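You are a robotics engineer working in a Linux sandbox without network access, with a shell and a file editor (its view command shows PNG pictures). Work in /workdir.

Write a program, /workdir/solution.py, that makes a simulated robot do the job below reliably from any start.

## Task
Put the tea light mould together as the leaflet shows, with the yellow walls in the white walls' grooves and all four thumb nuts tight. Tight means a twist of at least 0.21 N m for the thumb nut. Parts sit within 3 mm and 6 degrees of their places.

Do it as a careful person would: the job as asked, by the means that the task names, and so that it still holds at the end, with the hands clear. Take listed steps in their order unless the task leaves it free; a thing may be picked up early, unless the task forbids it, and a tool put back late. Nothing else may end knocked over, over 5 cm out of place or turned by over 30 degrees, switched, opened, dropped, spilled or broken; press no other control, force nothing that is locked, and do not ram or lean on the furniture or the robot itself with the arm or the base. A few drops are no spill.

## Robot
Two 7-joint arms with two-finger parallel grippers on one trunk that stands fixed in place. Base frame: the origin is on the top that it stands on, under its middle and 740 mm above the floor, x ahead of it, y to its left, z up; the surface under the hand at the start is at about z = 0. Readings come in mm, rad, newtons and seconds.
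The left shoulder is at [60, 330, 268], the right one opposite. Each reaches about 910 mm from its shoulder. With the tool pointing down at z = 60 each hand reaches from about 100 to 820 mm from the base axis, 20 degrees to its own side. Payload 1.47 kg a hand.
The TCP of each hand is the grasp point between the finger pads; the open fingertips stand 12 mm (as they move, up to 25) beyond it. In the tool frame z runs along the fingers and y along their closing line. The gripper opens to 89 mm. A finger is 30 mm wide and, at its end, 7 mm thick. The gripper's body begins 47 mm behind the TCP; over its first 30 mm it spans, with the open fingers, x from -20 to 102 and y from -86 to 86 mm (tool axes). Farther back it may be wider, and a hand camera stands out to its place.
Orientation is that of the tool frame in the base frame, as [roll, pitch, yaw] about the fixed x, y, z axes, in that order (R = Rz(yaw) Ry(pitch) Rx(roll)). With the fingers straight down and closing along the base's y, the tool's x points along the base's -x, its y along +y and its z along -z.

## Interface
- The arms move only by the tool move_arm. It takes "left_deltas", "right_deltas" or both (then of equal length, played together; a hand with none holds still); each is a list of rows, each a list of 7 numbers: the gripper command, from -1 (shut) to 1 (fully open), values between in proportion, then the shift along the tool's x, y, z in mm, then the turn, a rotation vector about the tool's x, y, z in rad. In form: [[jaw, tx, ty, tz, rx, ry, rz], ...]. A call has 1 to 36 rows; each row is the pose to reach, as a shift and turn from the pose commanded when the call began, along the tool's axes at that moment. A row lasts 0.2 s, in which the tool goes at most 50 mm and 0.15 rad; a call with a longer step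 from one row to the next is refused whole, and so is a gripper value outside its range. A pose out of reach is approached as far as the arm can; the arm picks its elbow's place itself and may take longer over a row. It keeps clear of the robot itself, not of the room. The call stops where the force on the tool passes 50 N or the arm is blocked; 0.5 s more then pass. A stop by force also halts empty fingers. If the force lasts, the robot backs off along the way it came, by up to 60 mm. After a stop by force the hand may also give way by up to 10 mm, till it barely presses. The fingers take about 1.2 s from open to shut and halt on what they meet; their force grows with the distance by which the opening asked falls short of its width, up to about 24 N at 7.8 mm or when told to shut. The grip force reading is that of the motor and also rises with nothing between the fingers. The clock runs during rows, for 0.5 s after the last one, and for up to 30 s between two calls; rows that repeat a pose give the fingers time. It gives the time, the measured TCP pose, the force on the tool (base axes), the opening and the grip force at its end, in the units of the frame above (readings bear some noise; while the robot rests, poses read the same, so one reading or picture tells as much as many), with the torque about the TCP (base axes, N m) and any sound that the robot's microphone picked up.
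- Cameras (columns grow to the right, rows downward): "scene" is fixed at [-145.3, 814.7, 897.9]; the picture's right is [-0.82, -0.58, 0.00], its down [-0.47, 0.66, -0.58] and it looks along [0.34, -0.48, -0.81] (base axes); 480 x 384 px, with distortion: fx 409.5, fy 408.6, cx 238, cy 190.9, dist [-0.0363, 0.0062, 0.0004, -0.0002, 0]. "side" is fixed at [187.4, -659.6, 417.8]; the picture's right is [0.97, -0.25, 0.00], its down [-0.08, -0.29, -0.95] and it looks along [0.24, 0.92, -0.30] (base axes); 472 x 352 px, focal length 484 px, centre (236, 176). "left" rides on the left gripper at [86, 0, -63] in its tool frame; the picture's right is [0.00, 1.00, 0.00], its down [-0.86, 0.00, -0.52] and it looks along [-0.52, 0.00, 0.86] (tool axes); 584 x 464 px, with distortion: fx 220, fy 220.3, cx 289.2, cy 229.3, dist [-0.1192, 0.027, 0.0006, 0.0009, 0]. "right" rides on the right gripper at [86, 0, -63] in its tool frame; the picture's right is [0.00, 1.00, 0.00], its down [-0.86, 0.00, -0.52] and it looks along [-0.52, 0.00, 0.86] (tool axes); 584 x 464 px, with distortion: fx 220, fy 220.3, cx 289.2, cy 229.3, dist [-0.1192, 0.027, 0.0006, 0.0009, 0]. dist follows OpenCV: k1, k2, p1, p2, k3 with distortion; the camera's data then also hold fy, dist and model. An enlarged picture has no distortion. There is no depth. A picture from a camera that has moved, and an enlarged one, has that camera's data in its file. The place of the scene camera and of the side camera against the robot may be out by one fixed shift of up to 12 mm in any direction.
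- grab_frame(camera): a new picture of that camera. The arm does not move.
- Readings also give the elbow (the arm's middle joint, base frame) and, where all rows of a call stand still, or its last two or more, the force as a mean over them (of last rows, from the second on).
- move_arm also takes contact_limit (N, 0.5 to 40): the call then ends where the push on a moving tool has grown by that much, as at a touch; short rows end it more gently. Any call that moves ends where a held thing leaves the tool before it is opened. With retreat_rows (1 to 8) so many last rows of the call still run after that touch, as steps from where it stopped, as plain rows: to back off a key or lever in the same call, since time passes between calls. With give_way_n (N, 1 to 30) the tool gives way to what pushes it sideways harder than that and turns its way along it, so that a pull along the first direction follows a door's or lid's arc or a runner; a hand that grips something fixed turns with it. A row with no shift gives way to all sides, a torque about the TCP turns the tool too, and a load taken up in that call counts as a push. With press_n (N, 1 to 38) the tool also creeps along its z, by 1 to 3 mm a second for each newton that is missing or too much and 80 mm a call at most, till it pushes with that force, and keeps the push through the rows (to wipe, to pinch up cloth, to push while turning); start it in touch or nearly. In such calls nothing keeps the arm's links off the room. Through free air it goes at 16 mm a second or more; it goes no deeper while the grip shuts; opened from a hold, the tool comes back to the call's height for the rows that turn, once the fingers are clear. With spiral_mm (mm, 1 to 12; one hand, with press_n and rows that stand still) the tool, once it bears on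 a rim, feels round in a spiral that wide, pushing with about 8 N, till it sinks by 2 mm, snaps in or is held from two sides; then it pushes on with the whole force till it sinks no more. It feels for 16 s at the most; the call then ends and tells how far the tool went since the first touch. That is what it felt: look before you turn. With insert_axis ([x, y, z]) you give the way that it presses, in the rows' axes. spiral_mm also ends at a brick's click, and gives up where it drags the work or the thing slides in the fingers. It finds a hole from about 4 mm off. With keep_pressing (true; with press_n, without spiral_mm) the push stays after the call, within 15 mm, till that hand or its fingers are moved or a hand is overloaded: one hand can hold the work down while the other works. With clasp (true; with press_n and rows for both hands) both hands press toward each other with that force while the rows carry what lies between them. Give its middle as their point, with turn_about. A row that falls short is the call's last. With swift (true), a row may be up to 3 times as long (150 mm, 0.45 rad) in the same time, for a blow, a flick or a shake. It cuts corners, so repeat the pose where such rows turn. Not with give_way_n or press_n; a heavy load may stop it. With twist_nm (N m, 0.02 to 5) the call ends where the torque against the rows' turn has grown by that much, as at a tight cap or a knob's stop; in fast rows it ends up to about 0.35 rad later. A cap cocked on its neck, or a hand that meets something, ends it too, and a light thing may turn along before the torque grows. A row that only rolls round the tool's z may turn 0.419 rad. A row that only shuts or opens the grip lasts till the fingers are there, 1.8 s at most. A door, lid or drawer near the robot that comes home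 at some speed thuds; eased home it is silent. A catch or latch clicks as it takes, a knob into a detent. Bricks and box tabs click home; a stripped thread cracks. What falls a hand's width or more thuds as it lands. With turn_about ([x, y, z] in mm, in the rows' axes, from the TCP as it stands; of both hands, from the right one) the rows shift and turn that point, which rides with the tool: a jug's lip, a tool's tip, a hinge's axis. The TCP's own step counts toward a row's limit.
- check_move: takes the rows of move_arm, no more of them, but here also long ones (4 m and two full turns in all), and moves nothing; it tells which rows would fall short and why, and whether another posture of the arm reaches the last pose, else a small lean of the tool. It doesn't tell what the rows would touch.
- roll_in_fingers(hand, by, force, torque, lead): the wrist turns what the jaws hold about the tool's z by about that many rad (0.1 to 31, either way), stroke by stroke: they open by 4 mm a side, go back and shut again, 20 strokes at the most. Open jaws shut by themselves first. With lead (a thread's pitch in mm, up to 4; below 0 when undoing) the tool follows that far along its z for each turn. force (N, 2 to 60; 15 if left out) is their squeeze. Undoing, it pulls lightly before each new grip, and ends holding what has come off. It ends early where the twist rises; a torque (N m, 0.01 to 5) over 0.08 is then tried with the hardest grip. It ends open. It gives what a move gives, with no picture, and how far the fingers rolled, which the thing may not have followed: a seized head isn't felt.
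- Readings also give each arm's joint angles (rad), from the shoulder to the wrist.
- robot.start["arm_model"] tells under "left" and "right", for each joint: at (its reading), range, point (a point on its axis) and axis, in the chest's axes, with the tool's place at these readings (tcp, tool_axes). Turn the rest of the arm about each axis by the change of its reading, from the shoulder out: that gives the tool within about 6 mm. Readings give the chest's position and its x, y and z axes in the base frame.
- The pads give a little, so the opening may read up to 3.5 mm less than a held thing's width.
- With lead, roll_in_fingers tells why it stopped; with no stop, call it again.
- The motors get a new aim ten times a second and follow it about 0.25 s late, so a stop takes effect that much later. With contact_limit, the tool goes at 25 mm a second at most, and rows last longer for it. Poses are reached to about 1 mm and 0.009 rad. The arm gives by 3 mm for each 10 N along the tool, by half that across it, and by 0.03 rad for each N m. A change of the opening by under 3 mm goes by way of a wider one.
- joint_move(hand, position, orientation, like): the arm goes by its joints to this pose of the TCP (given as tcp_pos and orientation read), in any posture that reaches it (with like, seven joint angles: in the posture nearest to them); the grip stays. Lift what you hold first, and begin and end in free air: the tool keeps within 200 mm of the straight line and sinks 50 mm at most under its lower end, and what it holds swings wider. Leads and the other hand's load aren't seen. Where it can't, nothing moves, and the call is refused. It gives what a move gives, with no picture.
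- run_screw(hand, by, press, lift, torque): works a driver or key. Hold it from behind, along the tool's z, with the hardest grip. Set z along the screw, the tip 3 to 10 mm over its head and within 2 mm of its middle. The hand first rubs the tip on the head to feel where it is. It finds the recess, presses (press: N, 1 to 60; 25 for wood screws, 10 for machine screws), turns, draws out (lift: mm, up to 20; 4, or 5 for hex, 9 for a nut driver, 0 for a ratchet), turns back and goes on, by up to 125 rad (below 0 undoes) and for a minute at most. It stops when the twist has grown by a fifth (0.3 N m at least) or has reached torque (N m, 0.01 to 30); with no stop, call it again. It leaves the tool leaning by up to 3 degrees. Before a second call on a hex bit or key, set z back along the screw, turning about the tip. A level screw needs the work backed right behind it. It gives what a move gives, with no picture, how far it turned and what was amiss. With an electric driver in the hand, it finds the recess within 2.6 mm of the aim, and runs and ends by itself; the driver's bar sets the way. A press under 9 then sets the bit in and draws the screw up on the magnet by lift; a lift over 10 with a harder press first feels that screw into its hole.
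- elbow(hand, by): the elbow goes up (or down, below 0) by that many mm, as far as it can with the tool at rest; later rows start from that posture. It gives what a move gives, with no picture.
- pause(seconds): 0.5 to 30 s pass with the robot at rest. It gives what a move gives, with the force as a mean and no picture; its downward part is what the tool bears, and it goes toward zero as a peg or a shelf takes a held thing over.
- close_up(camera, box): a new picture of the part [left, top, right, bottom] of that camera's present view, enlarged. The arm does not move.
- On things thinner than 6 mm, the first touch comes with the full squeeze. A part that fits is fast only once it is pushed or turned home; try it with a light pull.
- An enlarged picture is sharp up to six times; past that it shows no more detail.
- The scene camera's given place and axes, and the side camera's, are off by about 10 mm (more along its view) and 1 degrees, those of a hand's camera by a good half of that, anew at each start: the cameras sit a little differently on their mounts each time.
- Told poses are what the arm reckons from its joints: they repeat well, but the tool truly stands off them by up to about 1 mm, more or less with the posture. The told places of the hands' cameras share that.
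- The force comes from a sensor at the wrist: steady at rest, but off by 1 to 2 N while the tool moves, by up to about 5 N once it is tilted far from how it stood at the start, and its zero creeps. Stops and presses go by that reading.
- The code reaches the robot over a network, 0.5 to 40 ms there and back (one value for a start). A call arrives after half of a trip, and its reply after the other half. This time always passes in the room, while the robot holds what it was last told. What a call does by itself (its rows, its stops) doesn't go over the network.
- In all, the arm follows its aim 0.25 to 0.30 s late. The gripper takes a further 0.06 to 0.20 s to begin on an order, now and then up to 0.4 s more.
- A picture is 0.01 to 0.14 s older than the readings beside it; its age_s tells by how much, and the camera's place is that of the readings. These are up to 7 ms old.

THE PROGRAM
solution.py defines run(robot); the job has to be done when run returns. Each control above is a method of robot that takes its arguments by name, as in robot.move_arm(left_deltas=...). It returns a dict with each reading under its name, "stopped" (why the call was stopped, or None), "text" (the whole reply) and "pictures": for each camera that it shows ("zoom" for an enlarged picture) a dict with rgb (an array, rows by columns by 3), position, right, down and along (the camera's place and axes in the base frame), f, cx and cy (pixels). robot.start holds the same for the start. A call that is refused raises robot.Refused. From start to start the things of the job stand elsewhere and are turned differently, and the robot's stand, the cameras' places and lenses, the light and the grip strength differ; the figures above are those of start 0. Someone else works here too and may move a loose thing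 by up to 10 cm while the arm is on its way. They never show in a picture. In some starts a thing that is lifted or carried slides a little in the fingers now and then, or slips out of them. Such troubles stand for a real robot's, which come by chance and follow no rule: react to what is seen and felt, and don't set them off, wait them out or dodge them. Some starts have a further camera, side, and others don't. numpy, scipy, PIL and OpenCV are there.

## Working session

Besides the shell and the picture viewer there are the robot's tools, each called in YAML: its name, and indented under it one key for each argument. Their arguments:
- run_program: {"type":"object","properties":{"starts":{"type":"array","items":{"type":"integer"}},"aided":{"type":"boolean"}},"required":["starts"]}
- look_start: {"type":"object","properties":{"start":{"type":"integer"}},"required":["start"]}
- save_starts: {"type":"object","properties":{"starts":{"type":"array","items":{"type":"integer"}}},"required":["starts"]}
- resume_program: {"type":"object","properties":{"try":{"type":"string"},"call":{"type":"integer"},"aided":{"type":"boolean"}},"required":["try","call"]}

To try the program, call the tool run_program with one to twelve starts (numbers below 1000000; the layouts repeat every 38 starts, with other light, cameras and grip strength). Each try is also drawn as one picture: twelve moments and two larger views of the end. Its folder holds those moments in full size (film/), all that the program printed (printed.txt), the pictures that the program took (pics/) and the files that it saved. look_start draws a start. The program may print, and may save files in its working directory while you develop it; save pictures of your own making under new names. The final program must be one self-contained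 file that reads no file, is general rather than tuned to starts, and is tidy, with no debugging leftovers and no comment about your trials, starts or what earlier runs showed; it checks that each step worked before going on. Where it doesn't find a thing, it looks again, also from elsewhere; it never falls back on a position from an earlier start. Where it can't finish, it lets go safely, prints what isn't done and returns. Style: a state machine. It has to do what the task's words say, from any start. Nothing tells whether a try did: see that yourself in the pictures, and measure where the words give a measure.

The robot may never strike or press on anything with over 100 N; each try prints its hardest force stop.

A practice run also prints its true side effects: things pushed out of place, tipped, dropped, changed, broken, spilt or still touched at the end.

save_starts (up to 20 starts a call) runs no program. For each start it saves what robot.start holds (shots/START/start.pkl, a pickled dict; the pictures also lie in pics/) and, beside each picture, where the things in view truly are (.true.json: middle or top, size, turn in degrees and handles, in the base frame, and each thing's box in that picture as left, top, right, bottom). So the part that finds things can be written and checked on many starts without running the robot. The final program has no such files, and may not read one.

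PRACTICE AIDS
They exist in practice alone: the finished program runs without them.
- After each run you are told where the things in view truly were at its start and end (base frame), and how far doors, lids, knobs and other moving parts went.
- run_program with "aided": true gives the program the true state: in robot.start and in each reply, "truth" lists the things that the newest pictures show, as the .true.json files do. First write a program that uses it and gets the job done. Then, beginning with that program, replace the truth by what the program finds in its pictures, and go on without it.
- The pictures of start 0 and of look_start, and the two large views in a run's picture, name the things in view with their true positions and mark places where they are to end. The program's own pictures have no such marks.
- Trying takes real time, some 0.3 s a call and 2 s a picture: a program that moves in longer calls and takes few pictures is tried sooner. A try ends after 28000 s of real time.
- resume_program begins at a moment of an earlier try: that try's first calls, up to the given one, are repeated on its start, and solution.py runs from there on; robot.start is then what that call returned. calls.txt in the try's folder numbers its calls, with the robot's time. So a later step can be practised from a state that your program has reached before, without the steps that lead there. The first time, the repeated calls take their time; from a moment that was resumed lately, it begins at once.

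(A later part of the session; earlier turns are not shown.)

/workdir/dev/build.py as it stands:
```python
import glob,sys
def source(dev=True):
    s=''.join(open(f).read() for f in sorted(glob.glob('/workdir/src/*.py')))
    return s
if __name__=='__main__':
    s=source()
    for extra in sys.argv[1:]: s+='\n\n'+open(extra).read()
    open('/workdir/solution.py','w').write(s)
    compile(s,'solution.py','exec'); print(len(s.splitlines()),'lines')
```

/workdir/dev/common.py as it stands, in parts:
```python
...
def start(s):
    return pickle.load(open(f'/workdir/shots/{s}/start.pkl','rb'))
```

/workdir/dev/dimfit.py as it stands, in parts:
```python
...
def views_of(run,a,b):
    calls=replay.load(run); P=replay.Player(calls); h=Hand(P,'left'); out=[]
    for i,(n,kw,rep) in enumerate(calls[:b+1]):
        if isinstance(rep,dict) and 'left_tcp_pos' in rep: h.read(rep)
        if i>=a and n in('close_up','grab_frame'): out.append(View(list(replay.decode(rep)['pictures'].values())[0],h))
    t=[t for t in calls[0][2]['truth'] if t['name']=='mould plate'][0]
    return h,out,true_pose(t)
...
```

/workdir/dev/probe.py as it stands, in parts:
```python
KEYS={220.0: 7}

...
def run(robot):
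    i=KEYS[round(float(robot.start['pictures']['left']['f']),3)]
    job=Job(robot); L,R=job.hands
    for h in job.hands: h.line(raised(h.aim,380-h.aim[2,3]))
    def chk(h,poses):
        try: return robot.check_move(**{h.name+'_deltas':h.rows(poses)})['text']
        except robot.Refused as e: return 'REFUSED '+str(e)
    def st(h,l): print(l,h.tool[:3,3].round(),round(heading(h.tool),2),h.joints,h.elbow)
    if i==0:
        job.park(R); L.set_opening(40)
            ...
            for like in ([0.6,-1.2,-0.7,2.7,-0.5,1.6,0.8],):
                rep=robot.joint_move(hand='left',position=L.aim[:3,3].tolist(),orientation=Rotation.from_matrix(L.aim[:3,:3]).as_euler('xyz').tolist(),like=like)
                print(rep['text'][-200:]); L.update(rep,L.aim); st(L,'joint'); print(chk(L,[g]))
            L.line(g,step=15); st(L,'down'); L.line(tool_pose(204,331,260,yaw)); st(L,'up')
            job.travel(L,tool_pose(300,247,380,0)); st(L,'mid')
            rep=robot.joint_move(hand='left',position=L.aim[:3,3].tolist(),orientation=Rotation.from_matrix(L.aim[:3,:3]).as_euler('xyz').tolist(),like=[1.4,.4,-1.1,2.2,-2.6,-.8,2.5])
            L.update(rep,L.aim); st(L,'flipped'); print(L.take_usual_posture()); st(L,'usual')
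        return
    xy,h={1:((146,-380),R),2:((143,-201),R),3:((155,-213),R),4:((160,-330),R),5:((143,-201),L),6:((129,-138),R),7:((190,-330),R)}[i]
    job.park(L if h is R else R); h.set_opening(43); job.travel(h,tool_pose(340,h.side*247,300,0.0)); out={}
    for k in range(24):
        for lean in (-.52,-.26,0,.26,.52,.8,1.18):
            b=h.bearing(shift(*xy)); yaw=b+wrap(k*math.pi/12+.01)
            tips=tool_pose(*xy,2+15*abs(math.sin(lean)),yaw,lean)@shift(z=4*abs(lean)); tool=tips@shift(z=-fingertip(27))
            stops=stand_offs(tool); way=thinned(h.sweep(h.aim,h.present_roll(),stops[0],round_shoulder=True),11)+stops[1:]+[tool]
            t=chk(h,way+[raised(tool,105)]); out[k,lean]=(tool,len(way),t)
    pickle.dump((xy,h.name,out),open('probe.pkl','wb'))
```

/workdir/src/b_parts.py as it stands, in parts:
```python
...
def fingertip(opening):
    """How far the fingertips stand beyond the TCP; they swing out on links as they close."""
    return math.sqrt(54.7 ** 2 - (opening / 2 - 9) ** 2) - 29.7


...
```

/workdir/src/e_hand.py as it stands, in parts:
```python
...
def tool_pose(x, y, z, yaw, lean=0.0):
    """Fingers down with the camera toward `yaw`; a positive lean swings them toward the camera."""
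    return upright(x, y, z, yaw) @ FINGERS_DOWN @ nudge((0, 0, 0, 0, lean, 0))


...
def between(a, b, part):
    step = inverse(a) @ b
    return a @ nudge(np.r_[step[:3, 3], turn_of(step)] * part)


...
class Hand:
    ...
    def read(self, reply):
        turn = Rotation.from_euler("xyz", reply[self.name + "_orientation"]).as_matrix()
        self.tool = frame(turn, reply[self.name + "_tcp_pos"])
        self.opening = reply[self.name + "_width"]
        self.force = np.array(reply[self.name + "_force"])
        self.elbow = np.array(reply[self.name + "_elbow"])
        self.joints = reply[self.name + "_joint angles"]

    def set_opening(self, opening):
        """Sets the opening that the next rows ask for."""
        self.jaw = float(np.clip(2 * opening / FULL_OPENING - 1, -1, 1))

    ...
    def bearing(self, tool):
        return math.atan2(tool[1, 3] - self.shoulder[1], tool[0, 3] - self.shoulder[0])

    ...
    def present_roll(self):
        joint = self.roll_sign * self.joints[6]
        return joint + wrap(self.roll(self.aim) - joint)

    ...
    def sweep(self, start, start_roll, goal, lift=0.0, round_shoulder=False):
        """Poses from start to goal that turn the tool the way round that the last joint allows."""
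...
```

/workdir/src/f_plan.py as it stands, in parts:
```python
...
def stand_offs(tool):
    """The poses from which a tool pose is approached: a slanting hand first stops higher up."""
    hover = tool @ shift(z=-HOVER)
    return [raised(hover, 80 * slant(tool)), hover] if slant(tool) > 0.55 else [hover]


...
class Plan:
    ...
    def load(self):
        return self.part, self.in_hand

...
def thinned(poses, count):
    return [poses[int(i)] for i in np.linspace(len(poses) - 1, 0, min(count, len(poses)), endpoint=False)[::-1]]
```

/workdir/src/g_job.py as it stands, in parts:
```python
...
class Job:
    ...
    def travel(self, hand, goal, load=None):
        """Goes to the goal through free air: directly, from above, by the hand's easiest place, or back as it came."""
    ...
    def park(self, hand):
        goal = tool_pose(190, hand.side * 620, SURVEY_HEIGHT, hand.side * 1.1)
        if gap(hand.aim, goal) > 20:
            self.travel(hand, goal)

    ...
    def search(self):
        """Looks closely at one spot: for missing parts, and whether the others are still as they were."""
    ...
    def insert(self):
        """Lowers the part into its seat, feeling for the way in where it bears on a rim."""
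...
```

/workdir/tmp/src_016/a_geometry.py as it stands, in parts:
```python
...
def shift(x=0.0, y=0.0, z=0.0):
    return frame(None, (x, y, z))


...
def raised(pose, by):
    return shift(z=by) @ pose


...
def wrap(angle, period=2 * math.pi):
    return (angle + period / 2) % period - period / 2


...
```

```bash
cd /workdir && cat src/d_world.py
```

```text
# ----------------------------------------------------------------------------
# What is where
# ----------------------------------------------------------------------------

TABLE_AREA = ((-80, -860), (760, 900))
LYING = (4, 4, 0.4, 0.002, 0.002, 0.04)
CALIBRATION_SPREAD = np.array([6, 6, 8, 0.01, 0.01, 0.01, 10, 10, 0.1, 0.001, 0.001, 0.02])   # camera, then plate
IN_SEAT = (1.5, 1.5, 1.5, 0.02, 0.02, 0.02)


class Floor:
    """Where the table's top is known to be, with nothing large and unknown standing on it."""

    CELL = 6.0

    def __init__(self):
        self.bare = False
        self.margins = None

    def add(self, views, things, covers):
        """Takes in what the views show; `covers` are the known things that are sure to stand on the table."""
        for view in views:
            top = TopMap([view], 0.0, NOT_TABLE, things, TABLE_AREA, self.CELL)
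            self.bare = self.bare | (top.seen & (top.fill < 0.3))
        known = cv2.morphologyEx(self.bare.astype(np.uint8), cv2.MORPH_OPEN, np.ones((3, 3)))
        for shape, pose in covers:
            outline = (apply(pose, shape.corners)[:, :2] - TABLE_AREA[0]) / self.CELL
            cv2.fillConvexPoly(known, cv2.convexHull(np.rint(outline).astype(np.int32)), 1)
        known = np.pad(known, 10)
        known = cv2.morphologyEx(known, cv2.MORPH_CLOSE, cv2.getStructuringElement(cv2.MORPH_ELLIPSE, (17, 17)))
        inside, outside = (cv2.distanceTransform(mask, cv2.DIST_L2, 5) for mask in (known, 1 - known))
        self.margins = self.CELL * (inside - outside)[10:-10, 10:-10]

    def extent(self):
        """How far the known part of the table goes ahead and to the left."""
        return np.percentile(np.argwhere(self.margins > 0), 99.8, axis=0)[::-1] * self.CELL + TABLE_AREA[0]

    def margin(self, points):
        """How far inside the known part of the table each point is (negative outside)."""
        return sample(self.margins, (np.array(points)[None, :, :2] - TABLE_AREA[0]) / self.CELL)[0]


class Part:
    def __init__(self, kind, pose):
        self.kind, self.pose = kind, pose
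        self.seat = None        # index into kind.seats, once it is on the mould
        self.on_plate = None    # its pose in the plate's frame there
        self.tight = False      # of a nut
        self.doubted = False    # whether it may have left its seat

    @property
    def upright(self):
        return self.pose[2, 2] > 0.999

    def lay(self, pose):
        """Sets the pose; a wall or bar is the same either way up."""
        self.pose = pose if self.kind.round or pose[2, 2] > 0 else pose @ turned(Y_AXIS, math.pi)


class World:
    def __init__(self, hands):
        self.robot_parts = [(TRUNK, np.eye(4))] + [(ARM_BASE, shift(*h.shoulder[:2])) for h in hands]
        self.scenery = []
        self.rest = []
        self.bounds = np.full(2, math.inf)      # ahead and to the left: walls may stand beyond
        self.floor = Floor()
        self.plate = None
        self.parts = []
        self.tumbled = set()    # the kinds of which a part may have come to lie any way up
        self.phantoms = []      # (kind, pose) of finds that a closer look did not bear out

    def things(self, *without):
        """Every known shape with its pose, but for the given parts or PLATE."""
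        things = self.robot_parts + self.scenery + self.rest
        if self.plate is not None and PLATE not in without:
            things.append((PLATE, self.plate))
        return things + [(p.kind.shape, p.pose) for p in self.parts if p not in without]

    def clearance(self, movers, without=(), enough=20.0):
        things = self.things(*without)
        to_walls = min((self.bounds - apply(pose, shape.corners)[:, :2]).min() for shape, pose in movers)
        return min(to_walls, *(separation(*mover, *thing, enough) for mover in movers for thing in things))

    def arm_clearance(self, balls, without=(), enough=20.0):
        """The clearance of an arm's links from the room and all in it; the robot itself minds the other arm."""
        room = min(enough + LINK_RADIUS, balls[:, 2].min(), (self.bounds - balls[:, :2]).min())
        for shape, pose in self.things(*without):
            near = np.linalg.norm(balls - apply(pose, shape.ball[0]), axis=1).min() < shape.ball[1] + room
            if near and shape is not ARM_BASE:
                room = min(room, shape.depth(pose, balls).min())
        return room - LINK_RADIUS

    def loose(self, kind=None):
        return [p for p in self.parts if p.seat is None and kind in (None, p.kind)]

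    def seated(self, kind=None):
        return [p for p in self.parts if p.seat is not None and kind in (None, p.kind)]

    def open_seats(self, kind):
        taken = [p.seat for p in self.seated(kind)]
        return [i for i in range(len(kind.seats)) if i not in taken]

    def due(self):
        """The kind of part that the leaflet's next step is about, or None when all is done."""
        for kind in LEAFLET_ORDER:
            if self.open_seats(kind) or kind is NUT and not all(nut.tight for nut in self.seated(NUT)):
                return kind
        return None

    def missing(self, kind):
        return len(kind.seats) - sum(p.kind is kind for p in self.parts)

    def forget(self, part):
        if part in self.parts:
            self.parts.remove(part)

    def lies_on_mould(self, part):
        points = apply(inverse(self.plate) @ part.pose, part.kind.shape.skin)
        return (np.abs(points[:, :2]) < (120, 62)).all(axis=1).any()

    def nearest_views(self, views, pose, count=2):
        views = [v for v in views if v.sees(pose[None, :3, 3] + UP * 60, []).all()] or views
        return sorted(views, key=lambda v: gap(v.camera, pose))[:count]

    # --- the plate and the scenery ---

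    def move_plate(self, pose):
        self.plate = pose
        for part in self.seated():
            part.pose = pose @ part.on_plate

    def on_plate(self, pose):
        """The seated parts with the poses that they have if the plate has this one."""
        return [(part.kind.shape, pose @ part.on_plate) for part in self.seated()]

    def mould(self):
        """The plate with all that is seated on it, as one shape."""
        shape = Shape().add(PLATE, np.eye(4))
        for part in self.seated():
            shape.add(part.kind.shape, part.on_plate)
        return shape

    def track_plate(self, views, pose, reach, height_spread=0.7):
        """Moves the plate to where the views show it, within reach of the pose.

        Returns False if they show that it is not there, and None if too little of it is in sight.
        """
        things, starts = self.things(PLATE, *self.seated()), [on_table(pose)]
        spread = (reach / 2.5, reach / 2.5, height_spread, 0.001, 0.001, reach / 350)
        if reach > 4:
            starts.append(fit_pose(views, self.mould(), starts[0], spread, reach, things, only=COLOURED).pose)
        fine = np.minimum(spread, (1, 1, 0.7, 0.001, 0.001, 0.004))
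        fit = max((fit_pose(views, PLATE, start, fine, 2.5, things + self.on_plate(start)) for start in starts),
                  key=lambda fit: fit.score)
        if fit.count < 25:
            return None
        if fit.support >= 0.6:
            self.move_plate(fit.pose)
        return fit.support >= 0.6

    def first_guess(self, hand, views):
        """The camera's mount and the plate's pose that best explain where each view by itself shows the plate."""
        plate, things, rim = on_table(self.plate), self.things(PLATE, *self.seated()), ring(110, MAT_TOP, 4)
        sightings = []
        for view in views:
            fit = fit_pose([view], self.mould(), plate, (16, 16, 0.1, 0.001, 0.001, 0.01), 45, things, only=COLOURED)
            fit = fit_pose([view], self.mould(), fit.pose, (4, 4, 7, 0.01, 0.01, 0.02), 12, things, only=COLOURED)
            if fit.support > 0.6:
                sightings.append((view, apply(inverse(view.camera) @ fit.pose, rim)))

        def misses(x):
            mount, points = hand.mount @ nudge(x[:6]), apply(plate @ nudge(x[6:]), rim)
            return np.concatenate([x / CALIBRATION_SPREAD] + [
                (view.pixels(apply(inverse(view.tool @ mount), points)) - view.pixels(seen)).ravel()
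                * seen[:, 2].mean() / view.focal[0] for view, seen in sightings])

        x = least_squares(misses, np.zeros(12), loss="soft_l1", x_scale=CALIBRATION_SPREAD, max_nfev=40).x
        return hand.mount @ nudge(x[:6]), plate @ nudge(x[6:])

    def calibrate(self, hand, views):
        """Fits the camera's place on the hand, and the plate, to views of it from all round."""
        mount, plate = self.first_guess(hand, views)
        things = self.things(PLATE, *self.seated())
        for reach, spread, shape, only in ((7, 0.5, self.mould(), COLOURED), (2, 0.4, PLATE, None)):
            fit = Fit(views, shape, lambda x, view: (view.tool @ mount @ nudge(x[:6]), plate @ nudge(x[6:])),
                      spread * CALIBRATION_SPREAD, reach, things + self.on_plate(plate) * (shape is PLATE), only)
            mount, plate = mount @ nudge(fit.parameters[:6]), plate @ nudge(fit.parameters[6:])
        if fit.support >= 0.75:
            hand.mount, hand.calibrated = mount, True
            self.move_plate(plate)
        return hand.calibrated

    def find_plate(self, views):
        if self.plate is not None and self.track_plate(self.nearest_views(views, self.plate, 4), self.plate, 8):
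            return True
        things = self.robot_parts + self.scenery
        pattern = Pattern.of_outline(rectangle(232, 112), BLUE, MAT_TOP)
        poses = TopMap(views, MAT_TOP, BLUE, things, TABLE_AREA, 3.0).matches(pattern, 3, 40)
        if self.seated(LONG_WALL):
            pattern = Pattern.of_outline(LONG_WALL.outline, PALE, WALL_TOP)
            walls = TopMap(views, WALL_TOP, PALE, things, TABLE_AREA).matches(pattern, 6, (60, 12))
            poses += [wall @ shift(y=side * STUD_Y) for wall in walls for side in (1, -1)]
        for pose in poses:
            if self.plate is not None and abs(wrap(yaw_of(pose) - yaw_of(self.plate))) > math.pi / 2:
                pose = pose @ turned(UP, math.pi)
            if self.track_plate(self.nearest_views(views, pose, 1), pose, 10, 8.0):
                self.move_plate(on_table(self.plate))
                return True
        return False

    def find_scenery(self, views):
        """The standing leaflets and the clock face, which the hands have to keep clear of."""
        self.scenery = []
        foot = np.linspace(-200, 200, 15)
        ends = [(x, y) for x in (-6, 0, 6, 12) for y in (-226, 226)]
        leaflet = Pattern(PALE, 0.0, [(8, y) for y in foot], [(-8, y) for y in foot] + ends,
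                          [(0, y) for y in foot], [(-1, 0)] * len(foot), np.arange(-24, 25) * 0.02)
        clock = Pattern.of_outline(polygon(110, 32), NOT_TABLE, 52.0)
        area = (TABLE_AREA[0], (660, TABLE_AREA[1][1]))
        for shape, pattern, count, spacing in 2 * [(LEAFLET, leaflet, 8, (12, 25))] + [(CLOCK, clock, 3, 30)]:
            top = TopMap(views, pattern.height, pattern.tint, self.things(), area, 3.0)
            fits = [fit_pose(self.nearest_views(views, pose), shape, pose, (6, 12, 1, 0.003, 0.003, 0.015), 20,
                             self.things()) for pose in top.matches(pattern, count, spacing)]
            fits = [fit for fit in fits if fit.support > 0.7 and fit.score > 0.45 and fit.count > 20
                    and all(separation(shape, fit.pose, *thing, 1.0) > 0 for thing in self.scenery)]
            if fits:
                self.scenery.append((shape, on_table(max(fits, key=lambda fit: fit.merit).pose)))

    def note_floor(self, views):
        covers = [thing for thing in self.things() if thing[0] is not LEAFLET]
        self.floor.add(views, self.things(), covers)
        ahead, left = self.floor.extent()
        backs = [apply(pose, shape.corners)[:, 0].max() for shape, pose in self.scenery]
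        self.bounds = np.array([max([ahead] + backs), left + 400])

    def tour(self, start):
        """Spots from which the whole table within reach is seen, the nearest to the start first."""
        left = self.floor.extent()[1]
        rows = np.linspace(-400, min(left - 100, 680), 5 if left > 600 else 4)
        return sorted((shift(x, y) for x in (170, 470) for y in rows), key=lambda spot: gap(spot, start))

    def note_rest(self):
        bars = [p for p in self.loose(BAR) if p.pose[2, 3] > REST_TOP]
        if not self.rest and len(bars) == 2 and gap(bars[0].pose, bars[1].pose) < 100:
            along = bars[1].pose[:2, 3] - bars[0].pose[:2, 3]
            self.rest = [(BAR_REST, upright(*(bars[0].pose[:2, 3] + along / 2), 0, math.atan2(along[0], -along[1])))]

    # --- the parts ---

    def fit_part(self, views, kind, pose, reach, part=None, free=False):
        """The fit of a part near the pose, or None where the pictures do not bear it out.

        Unless it is free, the part keeps its height and tilt.
        """
        things = self.things(part)
        for may_flip in (kind in self.tumbled or not kind.round, False):
            if free:
                fit = fit_pose(views, kind.shape, pose, 4 * np.r_[1, 1, 1, turn_per_mm(kind)], reach, things, pose)
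            else:
                fit = fit_pose(views, kind.shape, pose, LYING, reach, things)
                fit.pose = upright(*fit.pose[:2, 3], pose[2, 3], fit.parameters[5]) @ frame(pose[:3, :3])
            if not (may_flip and fit.support > 0.4 and lies_flipped(views, kind, fit.pose, things)):
                break
            pose = fit.pose @ kind.flip
            if not free:
                pose = raised(pose, kind.shape.bottom(fit.pose) - kind.shape.bottom(pose))
        share, _ = tint_share(views, kind, fit.pose, things)
        return fit if fit.support >= 0.6 and fit.count >= 14 and share >= 0.45 else None

    def standing_fits(self, views, kind, area):
        """Fits of parts that stand the right way up on the table or the rest."""
        fits = []
        for level in (REST_TOP, 0.0) if kind is BAR else (0.0,):
            pattern = Pattern.of_outline(kind.outline, kind.tint, level + kind.height)
            top = TopMap(views, pattern.height, kind.tint, self.things(), area)
            for pose in top.matches(pattern, self.missing(kind) + 4, (kind.length * 0.6, kind.width * 0.6)):
                fits.append(self.fit_part(self.nearest_views(views, pose), kind,
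                                          raised(pose, level + kind.height / 2), 6))
        return [fit for fit in fits if fit]

    def fallen_fits(self, views, kind, spot, hints):
        """Fits of parts that lie in any way; one that is all but level is made so."""
        fits = []
        for pose in hints + TintedSpace(views, kind.tint, self.things(), spot).matches(kind, 8):
            fit = self.fit_part(views, kind, pose, 6, free=True)
            level = fit and self.fit_part(views, kind, levelled(kind, fit.pose), 3)
            if level and level.score > 0.93 * fit.score:
                level.merit, fit = max(level.merit, 1.05 * fit.merit), level
            fits.append(fit)
        return [fit for fit in fits if fit and (kind.shape.bottom(fit.pose) < 4
                                                or self.clearance([(kind.shape, fit.pose)]) < 4)]

    def credible(self, kind, fit):
        """Whether a fit is good, and in a place where a part can be."""
        refuted = sum(k is kind and gap(pose, fit.pose) < 8 for k, pose in self.phantoms) > 1
        body = Shape().block(*np.outer(kind.size, (-0.33, 0.33)))
        return (fit.support > 0.7 and fit.score > 0.44 and not refuted and kind.shape.bottom(fit.pose) > -3.5
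                and self.floor.margin([fit.pose[:3, 3]])[0] > -20 and self.clearance([(body, fit.pose)], [PLATE]) > -1)

    def adopt(self, kind, fits):
        """Takes the best of the fits for the missing parts of that kind."""
        for fit in sorted(fits, key=lambda f: -f.merit):
            if self.missing(kind) and self.credible(kind, fit):
                self.parts.append(Part(kind, fit.pose))
                self.parts[-1].lay(fit.pose)
                self.note_seat(self.parts[-1])

    def note_seat(self, part):
        """Counts a part as seated if it lies in an open seat, or a nut if it is on a stud."""
        kind = part.kind
        for seat in self.open_seats(kind):
            for turn in kind.turns:
                place = kind.seats[seat] @ turned(UP, turn)
                off = inverse(self.plate @ place) @ part.pose
                on_stud = kind is NUT and np.linalg.norm(off[:2, 3]) < 3 and -3 < off[2, 3] < 10 and off[2, 2] > 0.96
                if on_stud or np.linalg.norm(off[:3, 3]) < 2.4 and np.linalg.norm(turn_of(off)) < 0.06 + 0.14 * kind.round:
                    part.seat, part.on_plate = seat, raised(place, off[2, 3] * on_stud)
                    part.pose = self.plate @ part.on_plate
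                    return

    def confirm(self, views, part):
        """True if the views show the part, False if they show that it is not so, else None."""
        things = self.things(part)
        share, sight = tint_share(views, part.kind, part.pose, things)
        if sight < 0.4:
            return None
        if part.seat is not None:
            fit = fit_pose(views, part.kind.shape, part.pose, IN_SEAT, 4, things)
            return bool(share > 0.4 and fit.support > 0.55 and np.linalg.norm(fit.parameters[:3]) < 2.8)
        fit = self.fit_part(views, part.kind, part.pose, 9, part)
        if fit:
            part.lay(fit.pose)
            return True
        return False if sight > 0.9 or share < 0.4 else None

    def find_missing(self, views, spot):
        for kind in filter(self.missing, LEAFLET_ORDER):
            fits = self.standing_fits(views, kind, (spot[:2, 3] - 260, spot[:2, 3] + 260))
            if kind in self.tumbled:
                seats = [self.plate @ kind.seats[seat] for seat in self.open_seats(kind)]
                hints = [fit.pose for fit in fits] + [seat for seat in seats if gap(seat, spot) < 260]
                fits = self.fallen_fits(views, kind, spot, hints)
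            self.adopt(kind, fits)

    def take_in(self, views, spot):
        """Brings the surroundings of a spot up to date; returns the places of parts that were gone."""
        self.note_floor(views)
        self.find_missing(views, spot)
        exposed = [p for p in self.parts if (p.seat is None or p.doubted) and gap(p.pose, spot) < 190]
        gone = [part for part in exposed if self.confirm(views, part) is False]
        for part in exposed:
            part.doubted = False
        for part in gone:
            self.forget(part)
            if self.tumbled or part.seat is not None:
                self.tumbled.add(part.kind)
        if gone:
            self.find_missing(views, spot)
        for part in gone:       # one that is nowhere else, while its tint shows in its seat, is still there
            if (self.missing(part.kind) and part.seat in self.open_seats(part.kind)
                    and tint_share(views, part.kind, part.pose, self.things())[0] > 0.5):
                self.parts.append(part)
        return [part.pose for part in gone]


def levelled(kind, pose):
    """The nearest pose in which the part rests on a face (or its side), on the table if it is close to it."""
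    up = pose[2, :3]
    axis = np.abs(up).argmax()
    own_up = unit(up * (1, 1, 0)) if kind.round and axis < 2 else np.eye(3)[axis] * np.sign(up[axis])
    pose = tilted(pose, pose[:3, :3] @ own_up, UP)
    bottom = kind.shape.bottom(pose)
    return raised(pose, -bottom) if abs(bottom) < 4 else pose
```

```bash
cd /workdir && cat dev/rec.py dev/loose.py dev/trace.py dev/abort.py dev/drop.py; cat dev/S.py dev/t_plan.py dev/common.py; ls runs | tail -30
```

```text
# ---- development recorder (not part of the final program) ----
import pickle as _pk, time as _tm, traceback as _tb
class _Rec:
    def __init__(s,robot):
        s._r=robot; s.start=robot.start; s.Refused=robot.Refused; s._f=open('rec.pkl','wb'); s._dump(('start',{},robot.start)); s.n=0
    def _dump(s,item):
        name,kw,rep=item
        if isinstance(rep,dict) and rep.get('pictures'):
            rep=dict(rep,pictures={k:dict(p,rgb=cv2.imencode('.png',p['rgb'])[1]) for k,p in rep['pictures'].items()})
        _pk.dump((name,kw,rep),s._f); s._f.flush()
    def __getattr__(s,name):
        def call(**kw):
            s.n+=1
            try: rep=getattr(s._r,name)(**kw)
            except s.Refused as e:
                s._dump((name,kw,str(e))); raise
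            s._dump((name,kw,rep)); return rep
        return call
_run=run
def run(robot):
    try: _run(_Rec(robot))
    except Exception: print(_tb.format_exc()[-900:])
# ---- development: nuts are only set on ----
def tighten(s):
    s.plan.part.tight=True; s.plan.hand.screw(6,0.3,1.0,1); s.plan.part.on_plate=raised(s.plan.part.on_plate,-0.5)
    return s.release
Job.tighten=tighten
# ---- development trace ----
import time as _t2
_tf=open('trace.txt','w')
def _log(*a):
    print(*a,file=_tf); _tf.flush()
_rd=Hand.read
def _read(s,reply):
    _rd(s,reply); Hand.t=reply.get('t',0)
Hand.read=_read
def _pp(p):
    return f"{p.kind.name}{'' if p.seat is None else '#%d'%p.seat}{'T' if p.tight else ''}({p.pose[0,3]:.0f},{p.pose[1,3]:.0f},{p.pose[2,3]:.0f}{'' if p.upright else ' up '+str(p.pose[2,:3].round(2))})"
def _wrap(name,f):
    def g(s):
        c=_t2.process_time(); n=getattr(s.robot,'n',0); t=Hand.t; res='EXC'
        try:
            nxt=f(s); res=nxt and nxt.__name__; return nxt
        except Exception as e:
            res='EXC '+repr(e)
            if not isinstance(e,Setback):
                import traceback; _log(traceback.format_exc())
            raise
        finally:
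            p=s.plan; ex=''
            if p is not None and name in('choose','reconsider'): ex=f"{p.hand.name} {_pp(p.part)} -> {p.place.seat} {p.place.tool[:3,3].round()} cost {p.cost:.1f} lean {math.atan2(p.pick.tool[2,0],-p.pick.tool[2,2]):.2f} open {p.pick.opening:.0f}"
            if name in('survey','search'): ex=' '.join(map(_pp,s.world.parts))+f" missing {[s.world.missing(k) for k in LEAFLET_ORDER]} scenery {len(s.world.scenery)} rest {len(s.world.rest)}"
            if name=='insert' and p is not None: ex=f"h {s.height_over_seat():.1f}"
            _log(f"n{n} t{t:.0f} cpu{_t2.process_time()-c:.1f} {name} -> {res} {ex}")
    g.__name__=name; return g
for _n in 'survey search choose rethink approach reach grasp carry set_down align insert tighten unscrew release verify recover reconsider finish'.split():
    setattr(Job,_n,_wrap(_n,getattr(Job,_n)))
# snapshots of the beliefs at each picture
import pickle as _p3
_sf=open('snap.pkl','wb'); _J=[]
_ji=Job.__init__
def _jinit(s,*a):
    _ji(s,*a); _J.append(s)
Job.__init__=_jinit
_vi=View.__init__
def _vinit(s,picture,hand):
    _vi(s,picture,hand)
    if not _J: return
    j=_J[-1]; w=j.world; p=j.plan
    nm=lambda sh:[k for k,v in globals().items() if v is sh][0]
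    import sys
    f=sys._getframe(); st=[]
    while f: st.append(f.f_code.co_name); f=f.f_back
    _p3.dump(dict(n=j.robot.n,stack=st,hand=hand.name,tool=s.tool,opening=hand.opening,mount=hand.mount,cal=hand.calibrated,plate=w.plate,
        scenery=[(nm(a),b) for a,b in w.scenery],rest=[(nm(a),b) for a,b in w.rest],
        parts=[(nm(q.kind),q.pose,q.seat,q.on_plate) for q in w.parts],part=w.parts.index(p.part) if p and p.part in w.parts else None,in_hand=p and p.in_hand,holding=j.holding),_sf); _sf.flush()
View.__init__=_vinit
# ---- development: give up early ----
_LIMIT=globals().get('_LIMIT',1500)
MAX_SETBACKS=9
_ch=Job.choose
def _choose(s):
    if Hand.t>_LIMIT:
        print('ABORT by time'); return None
    return _ch(s)
_choose.__name__='choose'
Job.choose=_choose
# ---- development: the program lets parts fall by itself, to practise the recovery ----
_rng=np.random.default_rng(int(abs(_t2.time()*1000)+__import__('os').getpid())%2**31)
_DROPS=globals().get('_DROPS',2)
_when=sorted(_rng.choice(np.arange(1,13),_DROPS,replace=False)); _carries=[0]
_ca=Job.carry; _fo=Hand.follow
def _carry(s):
    _carries[0]+=1
    if _carries[0] not in _when: return _ca(s)
    def follow(h,poses,**o):
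        Hand.follow=_fo
        k=int(_rng.integers(1,len(poses)+1)); stop=_fo(h,poses[:k],**o)
        if stop: return stop
        h.grip(s.plan.width+14); h.grip(0)
        _log(f'INJECTED drop of {s.plan.part.kind.name} at {h.tool[:3,3].round()}')
        return 'stopped: the held thing left the tool (practice)'
    Hand.follow=follow
    try: return _ca(s)
    finally: Hand.follow=_fo
_carry.__name__='carry'
Job.carry=_carry
"""loads src/*.py as one module"""
import glob
for _f in sorted(glob.glob('/workdir/src/*.py')):
    exec(compile(open(_f).read(),_f,'exec'),globals())
NAMES={'mould core':CORE,'long mould wall':LONG_WALL,'short mould wall':SHORT_WALL,'clamp bar':BAR,'thumb nut':NUT}
def true_pose(t):
    k=NAMES.get(t['name']); yaw=math.radians(t['yaw'])
    if k in (SHORT_WALL,BAR): yaw+=math.pi/2
    z=t['foot_top_z'][0]+k.height/2 if k else 0
    return upright(t['centre'][0],t['centre'][1],z,yaw)
def draw(view,items,k=1.5,hidden=()):
    im=cv2.resize(np.ascontiguousarray(np.clip(view.rgb,0,255).astype(np.uint8)[:,:,::-1]),None,fx=k,fy=k,interpolation=cv2.INTER_CUBIC)
    cam=view.camera
    for shape,pose,col in items:
        if len(shape._samples): pts=shape.visible_edges(pose,cam[:3,3],view.blockers(hidden))[0]
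        else: pts=shape.skin
        q=apply(inverse(cam)@pose,pts); q=q[view.shows(q)]
        for u,v in (view.pixels(q)+.5)*k-.5: cv2.circle(im,(int(round(u*16)),int(round(v*16))),14,col,-1,cv2.LINE_AA,4)
    return im
np.set_printoptions(precision=2,suppress=True,linewidth=170)
import sys,time; sys.path.insert(0,'/workdir/dev')
from common import *; from S import *
class R:
    def check_move(s,**k): return {'text':'ok'}
    Refused=Exception
def true_job(s):
    r=R(); r.start=start(s); job=Job(r); w=job.world; job.make_way_for=lambda h:None
    for t in truth(s):
        if t['name'] in NAMES: w.parts.append(Part(NAMES[t['name']],true_pose(t)))
        elif t['name']=='mould plate': w.plate=true_pose(t)
        elif 'leaflet' in t['name']: w.scenery.append((LEAFLET,upright(*t['centre'][:2],0,math.radians(t['yaw']+90))@shift(x=-96)))
        elif t['name']=='resin clock face': w.scenery.append((CLOCK,shift(*t['centre'][:2])))
    w.note_rest(); job.hands[0].calibrated=True
    x,y=np.meshgrid(np.arange(-80,760,6.),np.arange(-860,900,6.)); ymax=max(apply(p.pose,p.kind.shape.corners)[:,1].max() for p in w.parts)+20
    w.floor.margins=np.minimum(np.minimum(x+60,690-x),np.minimum(ymax-y,y+600)).astype(np.float32)
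    w.bounds=np.array([max([690]+[apply(p,s.corners)[:,0].max() for s,p in w.scenery]),ymax+400.]); return job
def lean(t): return math.atan2(t[2,0],-t[2,2])
def play(job,limit=17,stop=None):
    w=job.world; out=[]
    for _ in range(limit):
        kind=next((k for k in LEAFLET_ORDER if w.open_seats(k)),None)
        if kind is None or stop and stop(): break
        plan=next(filter(None,map(job.best,job.options(kind))),None)
        if plan is None:
            out.append(f"NONE:{kind.name}{[p.pose[:2,3].round() for p in w.loose(kind)]}"); break
        part=plan.part; plan.hand.calibrated=True
        s=f"{plan.hand.name[0]}{plan.cost:.0f}"+(f"/{lean(plan.pick.tool):.2f}" if abs(lean(plan.pick.tool))>.1 else '')
        if plan.place.seat is None:
            part.lay(levelled(part.kind,w.plate@plan.target)); s=f'[{part.kind.name.split()[-2+(part.kind.round or part.kind is BAR)]} {s}>{lean(plan.place.tool):.2f} w{plan.width:.0f} at{part.pose[0,3]:.0f},{part.pose[1,3]:.0f}]'
        else: part.seat=plan.place.seat; part.on_plate=plan.target; part.pose=w.plate@part.on_plate; part.tight=True
        out.append(s)
    return ' '.join(out)
if __name__=='__main__':
  for s in map(int,sys.argv[1:]):
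    t0=time.time(); job=true_job(s); w=job.world
    room=min(job.world.clearance([(gripper(42),w.plate@seat@turned(UP,t)@seating_holds(NUT)[0].tool)],w.parts+[PLATE],60) for seat in NUT.seats for t in NUT.turns)
    print(s,play(job),f'roll-room {room:.0f} {time.time()-t0:.0f}s',flush=True)
import json, glob, pickle, numpy as np, cv2, os
def truth(s):
    out={}
    for f in sorted(glob.glob(f'/workdir/shots/{s}/pics/*.true.json')):
        for t in json.load(open(f))['things']:
            out[(t['name'],tuple(t['centre']))]=t
    return list(out.values())
def start(s):
    return pickle.load(open(f'/workdir/shots/{s}/start.pkl','rb'))
016_start47
016_start50
016_start53
016_start55
016_start60
016_start63
016_start69
016_start70
016_start73
016_start74
020_start47
020_start60
020_start61
020_start65
020_start70
020_start71
020_start73
020_start82
020_start88
020_start91
020_start96
020_start98
021_start0
021_start1
021_start12
021_start2
021_start3
021_start4
021_start5
021_start6
```

```bash
cd /workdir && cat > tmp/p1.py <<'E'
import pickle,glob,re,math,numpy as np,collections
f=sorted(glob.glob('runs/021_start*/probe.pkl'))
print(f)
xy,h,out=pickle.load(open(f[0],'rb'))
print(xy,h)
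leans=sorted({l for k,l in out})
print(leans)
texts=collections.Counter()
for k in range(24):
    row=[]
    for l in leans:
        tool,n,t=out[k,l]
        texts[re.sub(r'[\d.]+','#',t)[:300]]+=1
        m=re.search(r'[Rr]ows? ([\d, \-toand]+)',t)
        row.append('   ok   ' if 'fall short' not in t else f'{n}:{m.group(1)[:8] if m else "?":8s}')
    print(k*15,row)
for t,c in texts.most_common(12): print(c,t)
E
python3 tmp/p1.py
```

```text
['runs/021_start0/probe.pkl', 'runs/021_start1/probe.pkl', 'runs/021_start12/probe.pkl', 'runs/021_start2/probe.pkl', 'runs/021_start3/probe.pkl', 'runs/021_start4/probe.pkl', 'runs/021_start5/probe.pkl', 'runs/021_start6/probe.pkl']
(190, -330) right
[-0.52, -0.26, 0, 0.26, 0.52, 0.8, 1.18]
0 ['   ok   ', '   ok   ', '8:8, 9    ', '8:5, 6, 7,', '9:5, 6, 7,', '10:5, 6, 7,', '12:5, 6, 7,']
15 ['   ok   ', '   ok   ', '8:8, 9    ', '8:6, 7, 8,', '9:5, 6, 7,', '10:5, 6, 7,', '12:5, 6, 7,']
30 ['   ok   ', '   ok   ', '8:8, 9    ', '8:6, 7, 8,', '9:6, 7, 8,', '11:6, 7, 8,', '13:7, 8, 9,']
45 ['   ok   ', '   ok   ', '8:8, 9    ', '9:7, 8, 9,', '9:6, 7, 8,', '12:8, 9, 10', '13:8, 9, 10']
60 ['   ok   ', '   ok   ', '10:10, 11  ', '10:8, 9, 10', '11:8, 9, 10', '13:10, 11, ', '13:13, 14  ']
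75 ['   ok   ', '12:12      ', '12:11, 12, ', '12:10, 11, ', '12:12, 13  ', '13:13, 14  ', '13:13, 14  ']
90 ['12:12, 13  ', '12:12, 13  ', '12:11, 12, ', '12:12, 13  ', '12:12, 13  ', '13:13, 14  ', '   ok   ']
105 ['12:12, 13  ', '12:11, 12, ', '12:11, 12, ', '12:12, 13  ', '   ok   ', '   ok   ', '   ok   ']
120 ['12:10, 11, ', '12:11, 12, ', '12:12, 13  ', '   ok   ', '   ok   ', '   ok   ', '   ok   ']
135 ['12:10, 11, ', '12:10, 11, ', '12:12, 13  ', '   ok   ', '   ok   ', '   ok   ', '   ok   ']
150 ['12:9, 10, 1', '12:10, 11, ', '12:11, 12, ', '12:12, 13  ', '   ok   ', '   ok   ', '   ok   ']
165 ['12:8, 9, 10', '12:9, 10, 1', '12:10, 11, ', '12:12, 13  ', '   ok   ', '   ok   ', '   ok   ']
180 ['12:8, 9, 10', '12:9, 10, 1', '12:10, 11, ', '12:12, 13  ', '   ok   ', '   ok   ', '   ok   ']
195 ['12:8, 9, 10', '12:9, 10, 1', '12:10, 11, ', '12:12, 13  ', '   ok   ', '   ok   ', '   ok   ']
210 ['12:9, 10, 1', '12:10, 11, ', '12:11, 12, ', '12:12, 13  ', '   ok   ', '   ok   ', '   ok   ']
225 ['12:9, 10, 1', '12:10, 11, ', '12:12, 13  ', '12:12      ', '   ok   ', '   ok   ', '   ok   ']
240 ['12:10, 11, ', '12:10, 11, ', '12:12, 13  ', '12:12      ', '   ok   ', '   ok   ', '   ok   ']
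255 ['12:12, 13  ', '12:11, 12, ', '12:11, 12, ', '12:12      ', '   ok   ', '   ok   ', '   ok   ']
270 ['12:12, 13  ', '12:12, 13  ', '12:11, 12, ', '12:12, 13  ', '12:12, 13  ', '13:13, 14  ', '   ok   ']
285 ['   ok   ', '12:12, 13  ', '12:10, 11, ', '12:10, 11, ', '12:12, 13  ', '13:13, 14  ', '13:13, 14  ']
300 ['   ok   ', '   ok   ', '10:10, 11  ', '10:8, 9, 10', '11:9, 10, 1', '13:10, 11, ', '13:12, 13, ']
315 ['   ok   ', '   ok   ', '8:8, 9    ', '8:6, 7, 8,', '9:6, 7, 8,', '12:8, 9, 10', '13:8, 9, 10']
330 ['   ok   ', '   ok   ', '8:8, 9    ', '8:6, 7, 8,', '9:6, 7, 8,', '10:5, 6, 7,', '13:7, 8, 9,']
345 ['   ok   ', '   ok   ', '8:8, 9    ', '8:6, 7, 8,', '9:5, 6, 7,', '10:5, 6, 7,', '12:5, 6, 7,']
57 every row is in reach
15 right hand would fall short: row #, # (row #: joint #, # at its end (# is at the shoulder); short by # mm and # rad; another posture of the arm reaches the last pose)
9 right hand would fall short: row #, # (row #: the arm would meet the robot's body; short by # mm and # rad; another posture of the arm reaches the last pose)
8 right hand would fall short: row #, #, #, # (row #: the arm would meet the robot's body; short by # mm and # rad; no clear posture reaches the last pose from here; it does with the tool turned by [-#, #, #] rad about the base axes)
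8 right hand would fall short: row #, #, #, # (row #: the arm would meet the robot's body; short by # mm and # rad; no clear posture reaches the last pose from here; it does with the tool turned by [-#, #, -#] rad about the base axes)
6 right hand would fall short: row #, # (row #: the arm would meet the robot's body; short by # mm and # rad; no clear posture reaches the last pose from here; it does with the tool turned by [#, #, #] rad about the base axes)
5 right hand would fall short: row #, #, #, #, # (row #: the arm would meet the robot's body; short by # mm and # rad; no clear posture reaches the last pose from here; it does with the tool turned by [-#, #, -#] rad about the base axes)
5 right hand would fall short: row #, #, #, #, #, #, # (row #: the arm would meet the robot's body; short by # mm and # rad; no clear posture reaches the last pose from here)
5 right hand would fall short: row #, #, #, #, #, # (row #: the arm would meet the robot's body; short by # mm and # rad; no clear posture reaches the last pose from here)
5 right hand would fall short: row #, # (row #: the arm would meet the robot's body; short by # mm and # rad; no clear posture reaches the last pose from here; it does with the tool turned by [-#, #, -#] rad about the base axes)
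4 right hand would fall short: row #, #, #, # (row #: the arm would meet the robot's body; short by # mm and # rad; no clear posture reaches the last pose from here; it does with the tool turned by [#, #, #] rad about the base axes)
4 right hand would fall short: row #, #, # (row #: the arm would meet the robot's body; short by # mm and # rad; no clear posture reaches the last pose from here; it does with the tool turned by [-#, #, #] rad about the base axes)
```

```bash
cd /workdir && cat > tmp/mkprobe.py <<'E'
import sys; sys.path.insert(0,'dev')
from common import *
ss=[12,0,1,2,3,4]
keys={round(float(start(s)['left_tcp_pos'][0])+float(start(s)['right_tcp_pos'][1]),0):i for i,s in enumerate(ss)}
print(keys)
src=open('dev/probe.py').read()
head,rest=src.split("    xy,h={1:",1)
head=head.replace("KEYS={220.0: 7}",f"KEYS={keys}").replace("i=KEYS[round(float(robot.start['pictures']['left']['f']),3)]","v=robot.start['left_tcp_pos'][0]+robot.start['right_tcp_pos'][1]; i=KEYS[min(KEYS,key=lambda k:abs(k-v))]; print('experiment',i)")
tail='''    h=R if i<4 else L
    def pol(r,b): return (60+r*math.cos(math.radians(b)),-330+r*math.sin(math.radians(b)))
    xys={1:[pol(r,-30) for r in (95,115,135,155,175,200)],2:[pol(r,15) for r in (95,115,135,155,175,200)],3:[pol(r,57) for r in (95,115,135,155,175,200)],
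         4:[pol(r,57) for r in (130,150,170,190,210,240)],5:[pol(r,b) for r in (150,180,210) for b in (25,75)]}[i]
    job.park(L if h is R else R); h.set_opening(43); job.travel(h,tool_pose(340,h.side*247,300,0.0)); out=[]
    for xy in xys:
      for k in range(12):
        for lean in (-.52,-.26,0,.26,.52,.8,1.18):
            b=h.bearing(shift(*xy)); yaw=b+wrap(k*math.pi/6+.01+.13*(k==6))
            tips=tool_pose(*xy,2+15*abs(math.sin(lean)),yaw,lean)@shift(z=4*abs(lean)); tool=tips@shift(z=-fingertip(27))
            stops=stand_offs(tool); way=thinned(h.sweep(h.aim,h.present_roll(),stops[0],round_shoulder=True),11)+stops[1:]+[between(stops[-1],tool,.5),tool]
            poses=way+[raised(tool,z) for z in (25,50,75,105)]
            out.append((xy,k,lean,poses,len(way),chk(h,poses)))
    pickle.dump((h.name,L.joints,R.joints,out),open('probe.pkl','wb'))
'''
open('dev/probe2.py','w').write(head+tail)
E
python3 tmp/mkprobe.py && python3 dev/build.py dev/probe2.py
```

```text
{77.0: 0, 401.0: 1, 427.0: 2, 369.0: 3, 377.0: 4, 512.0: 5}
2422 lines
```

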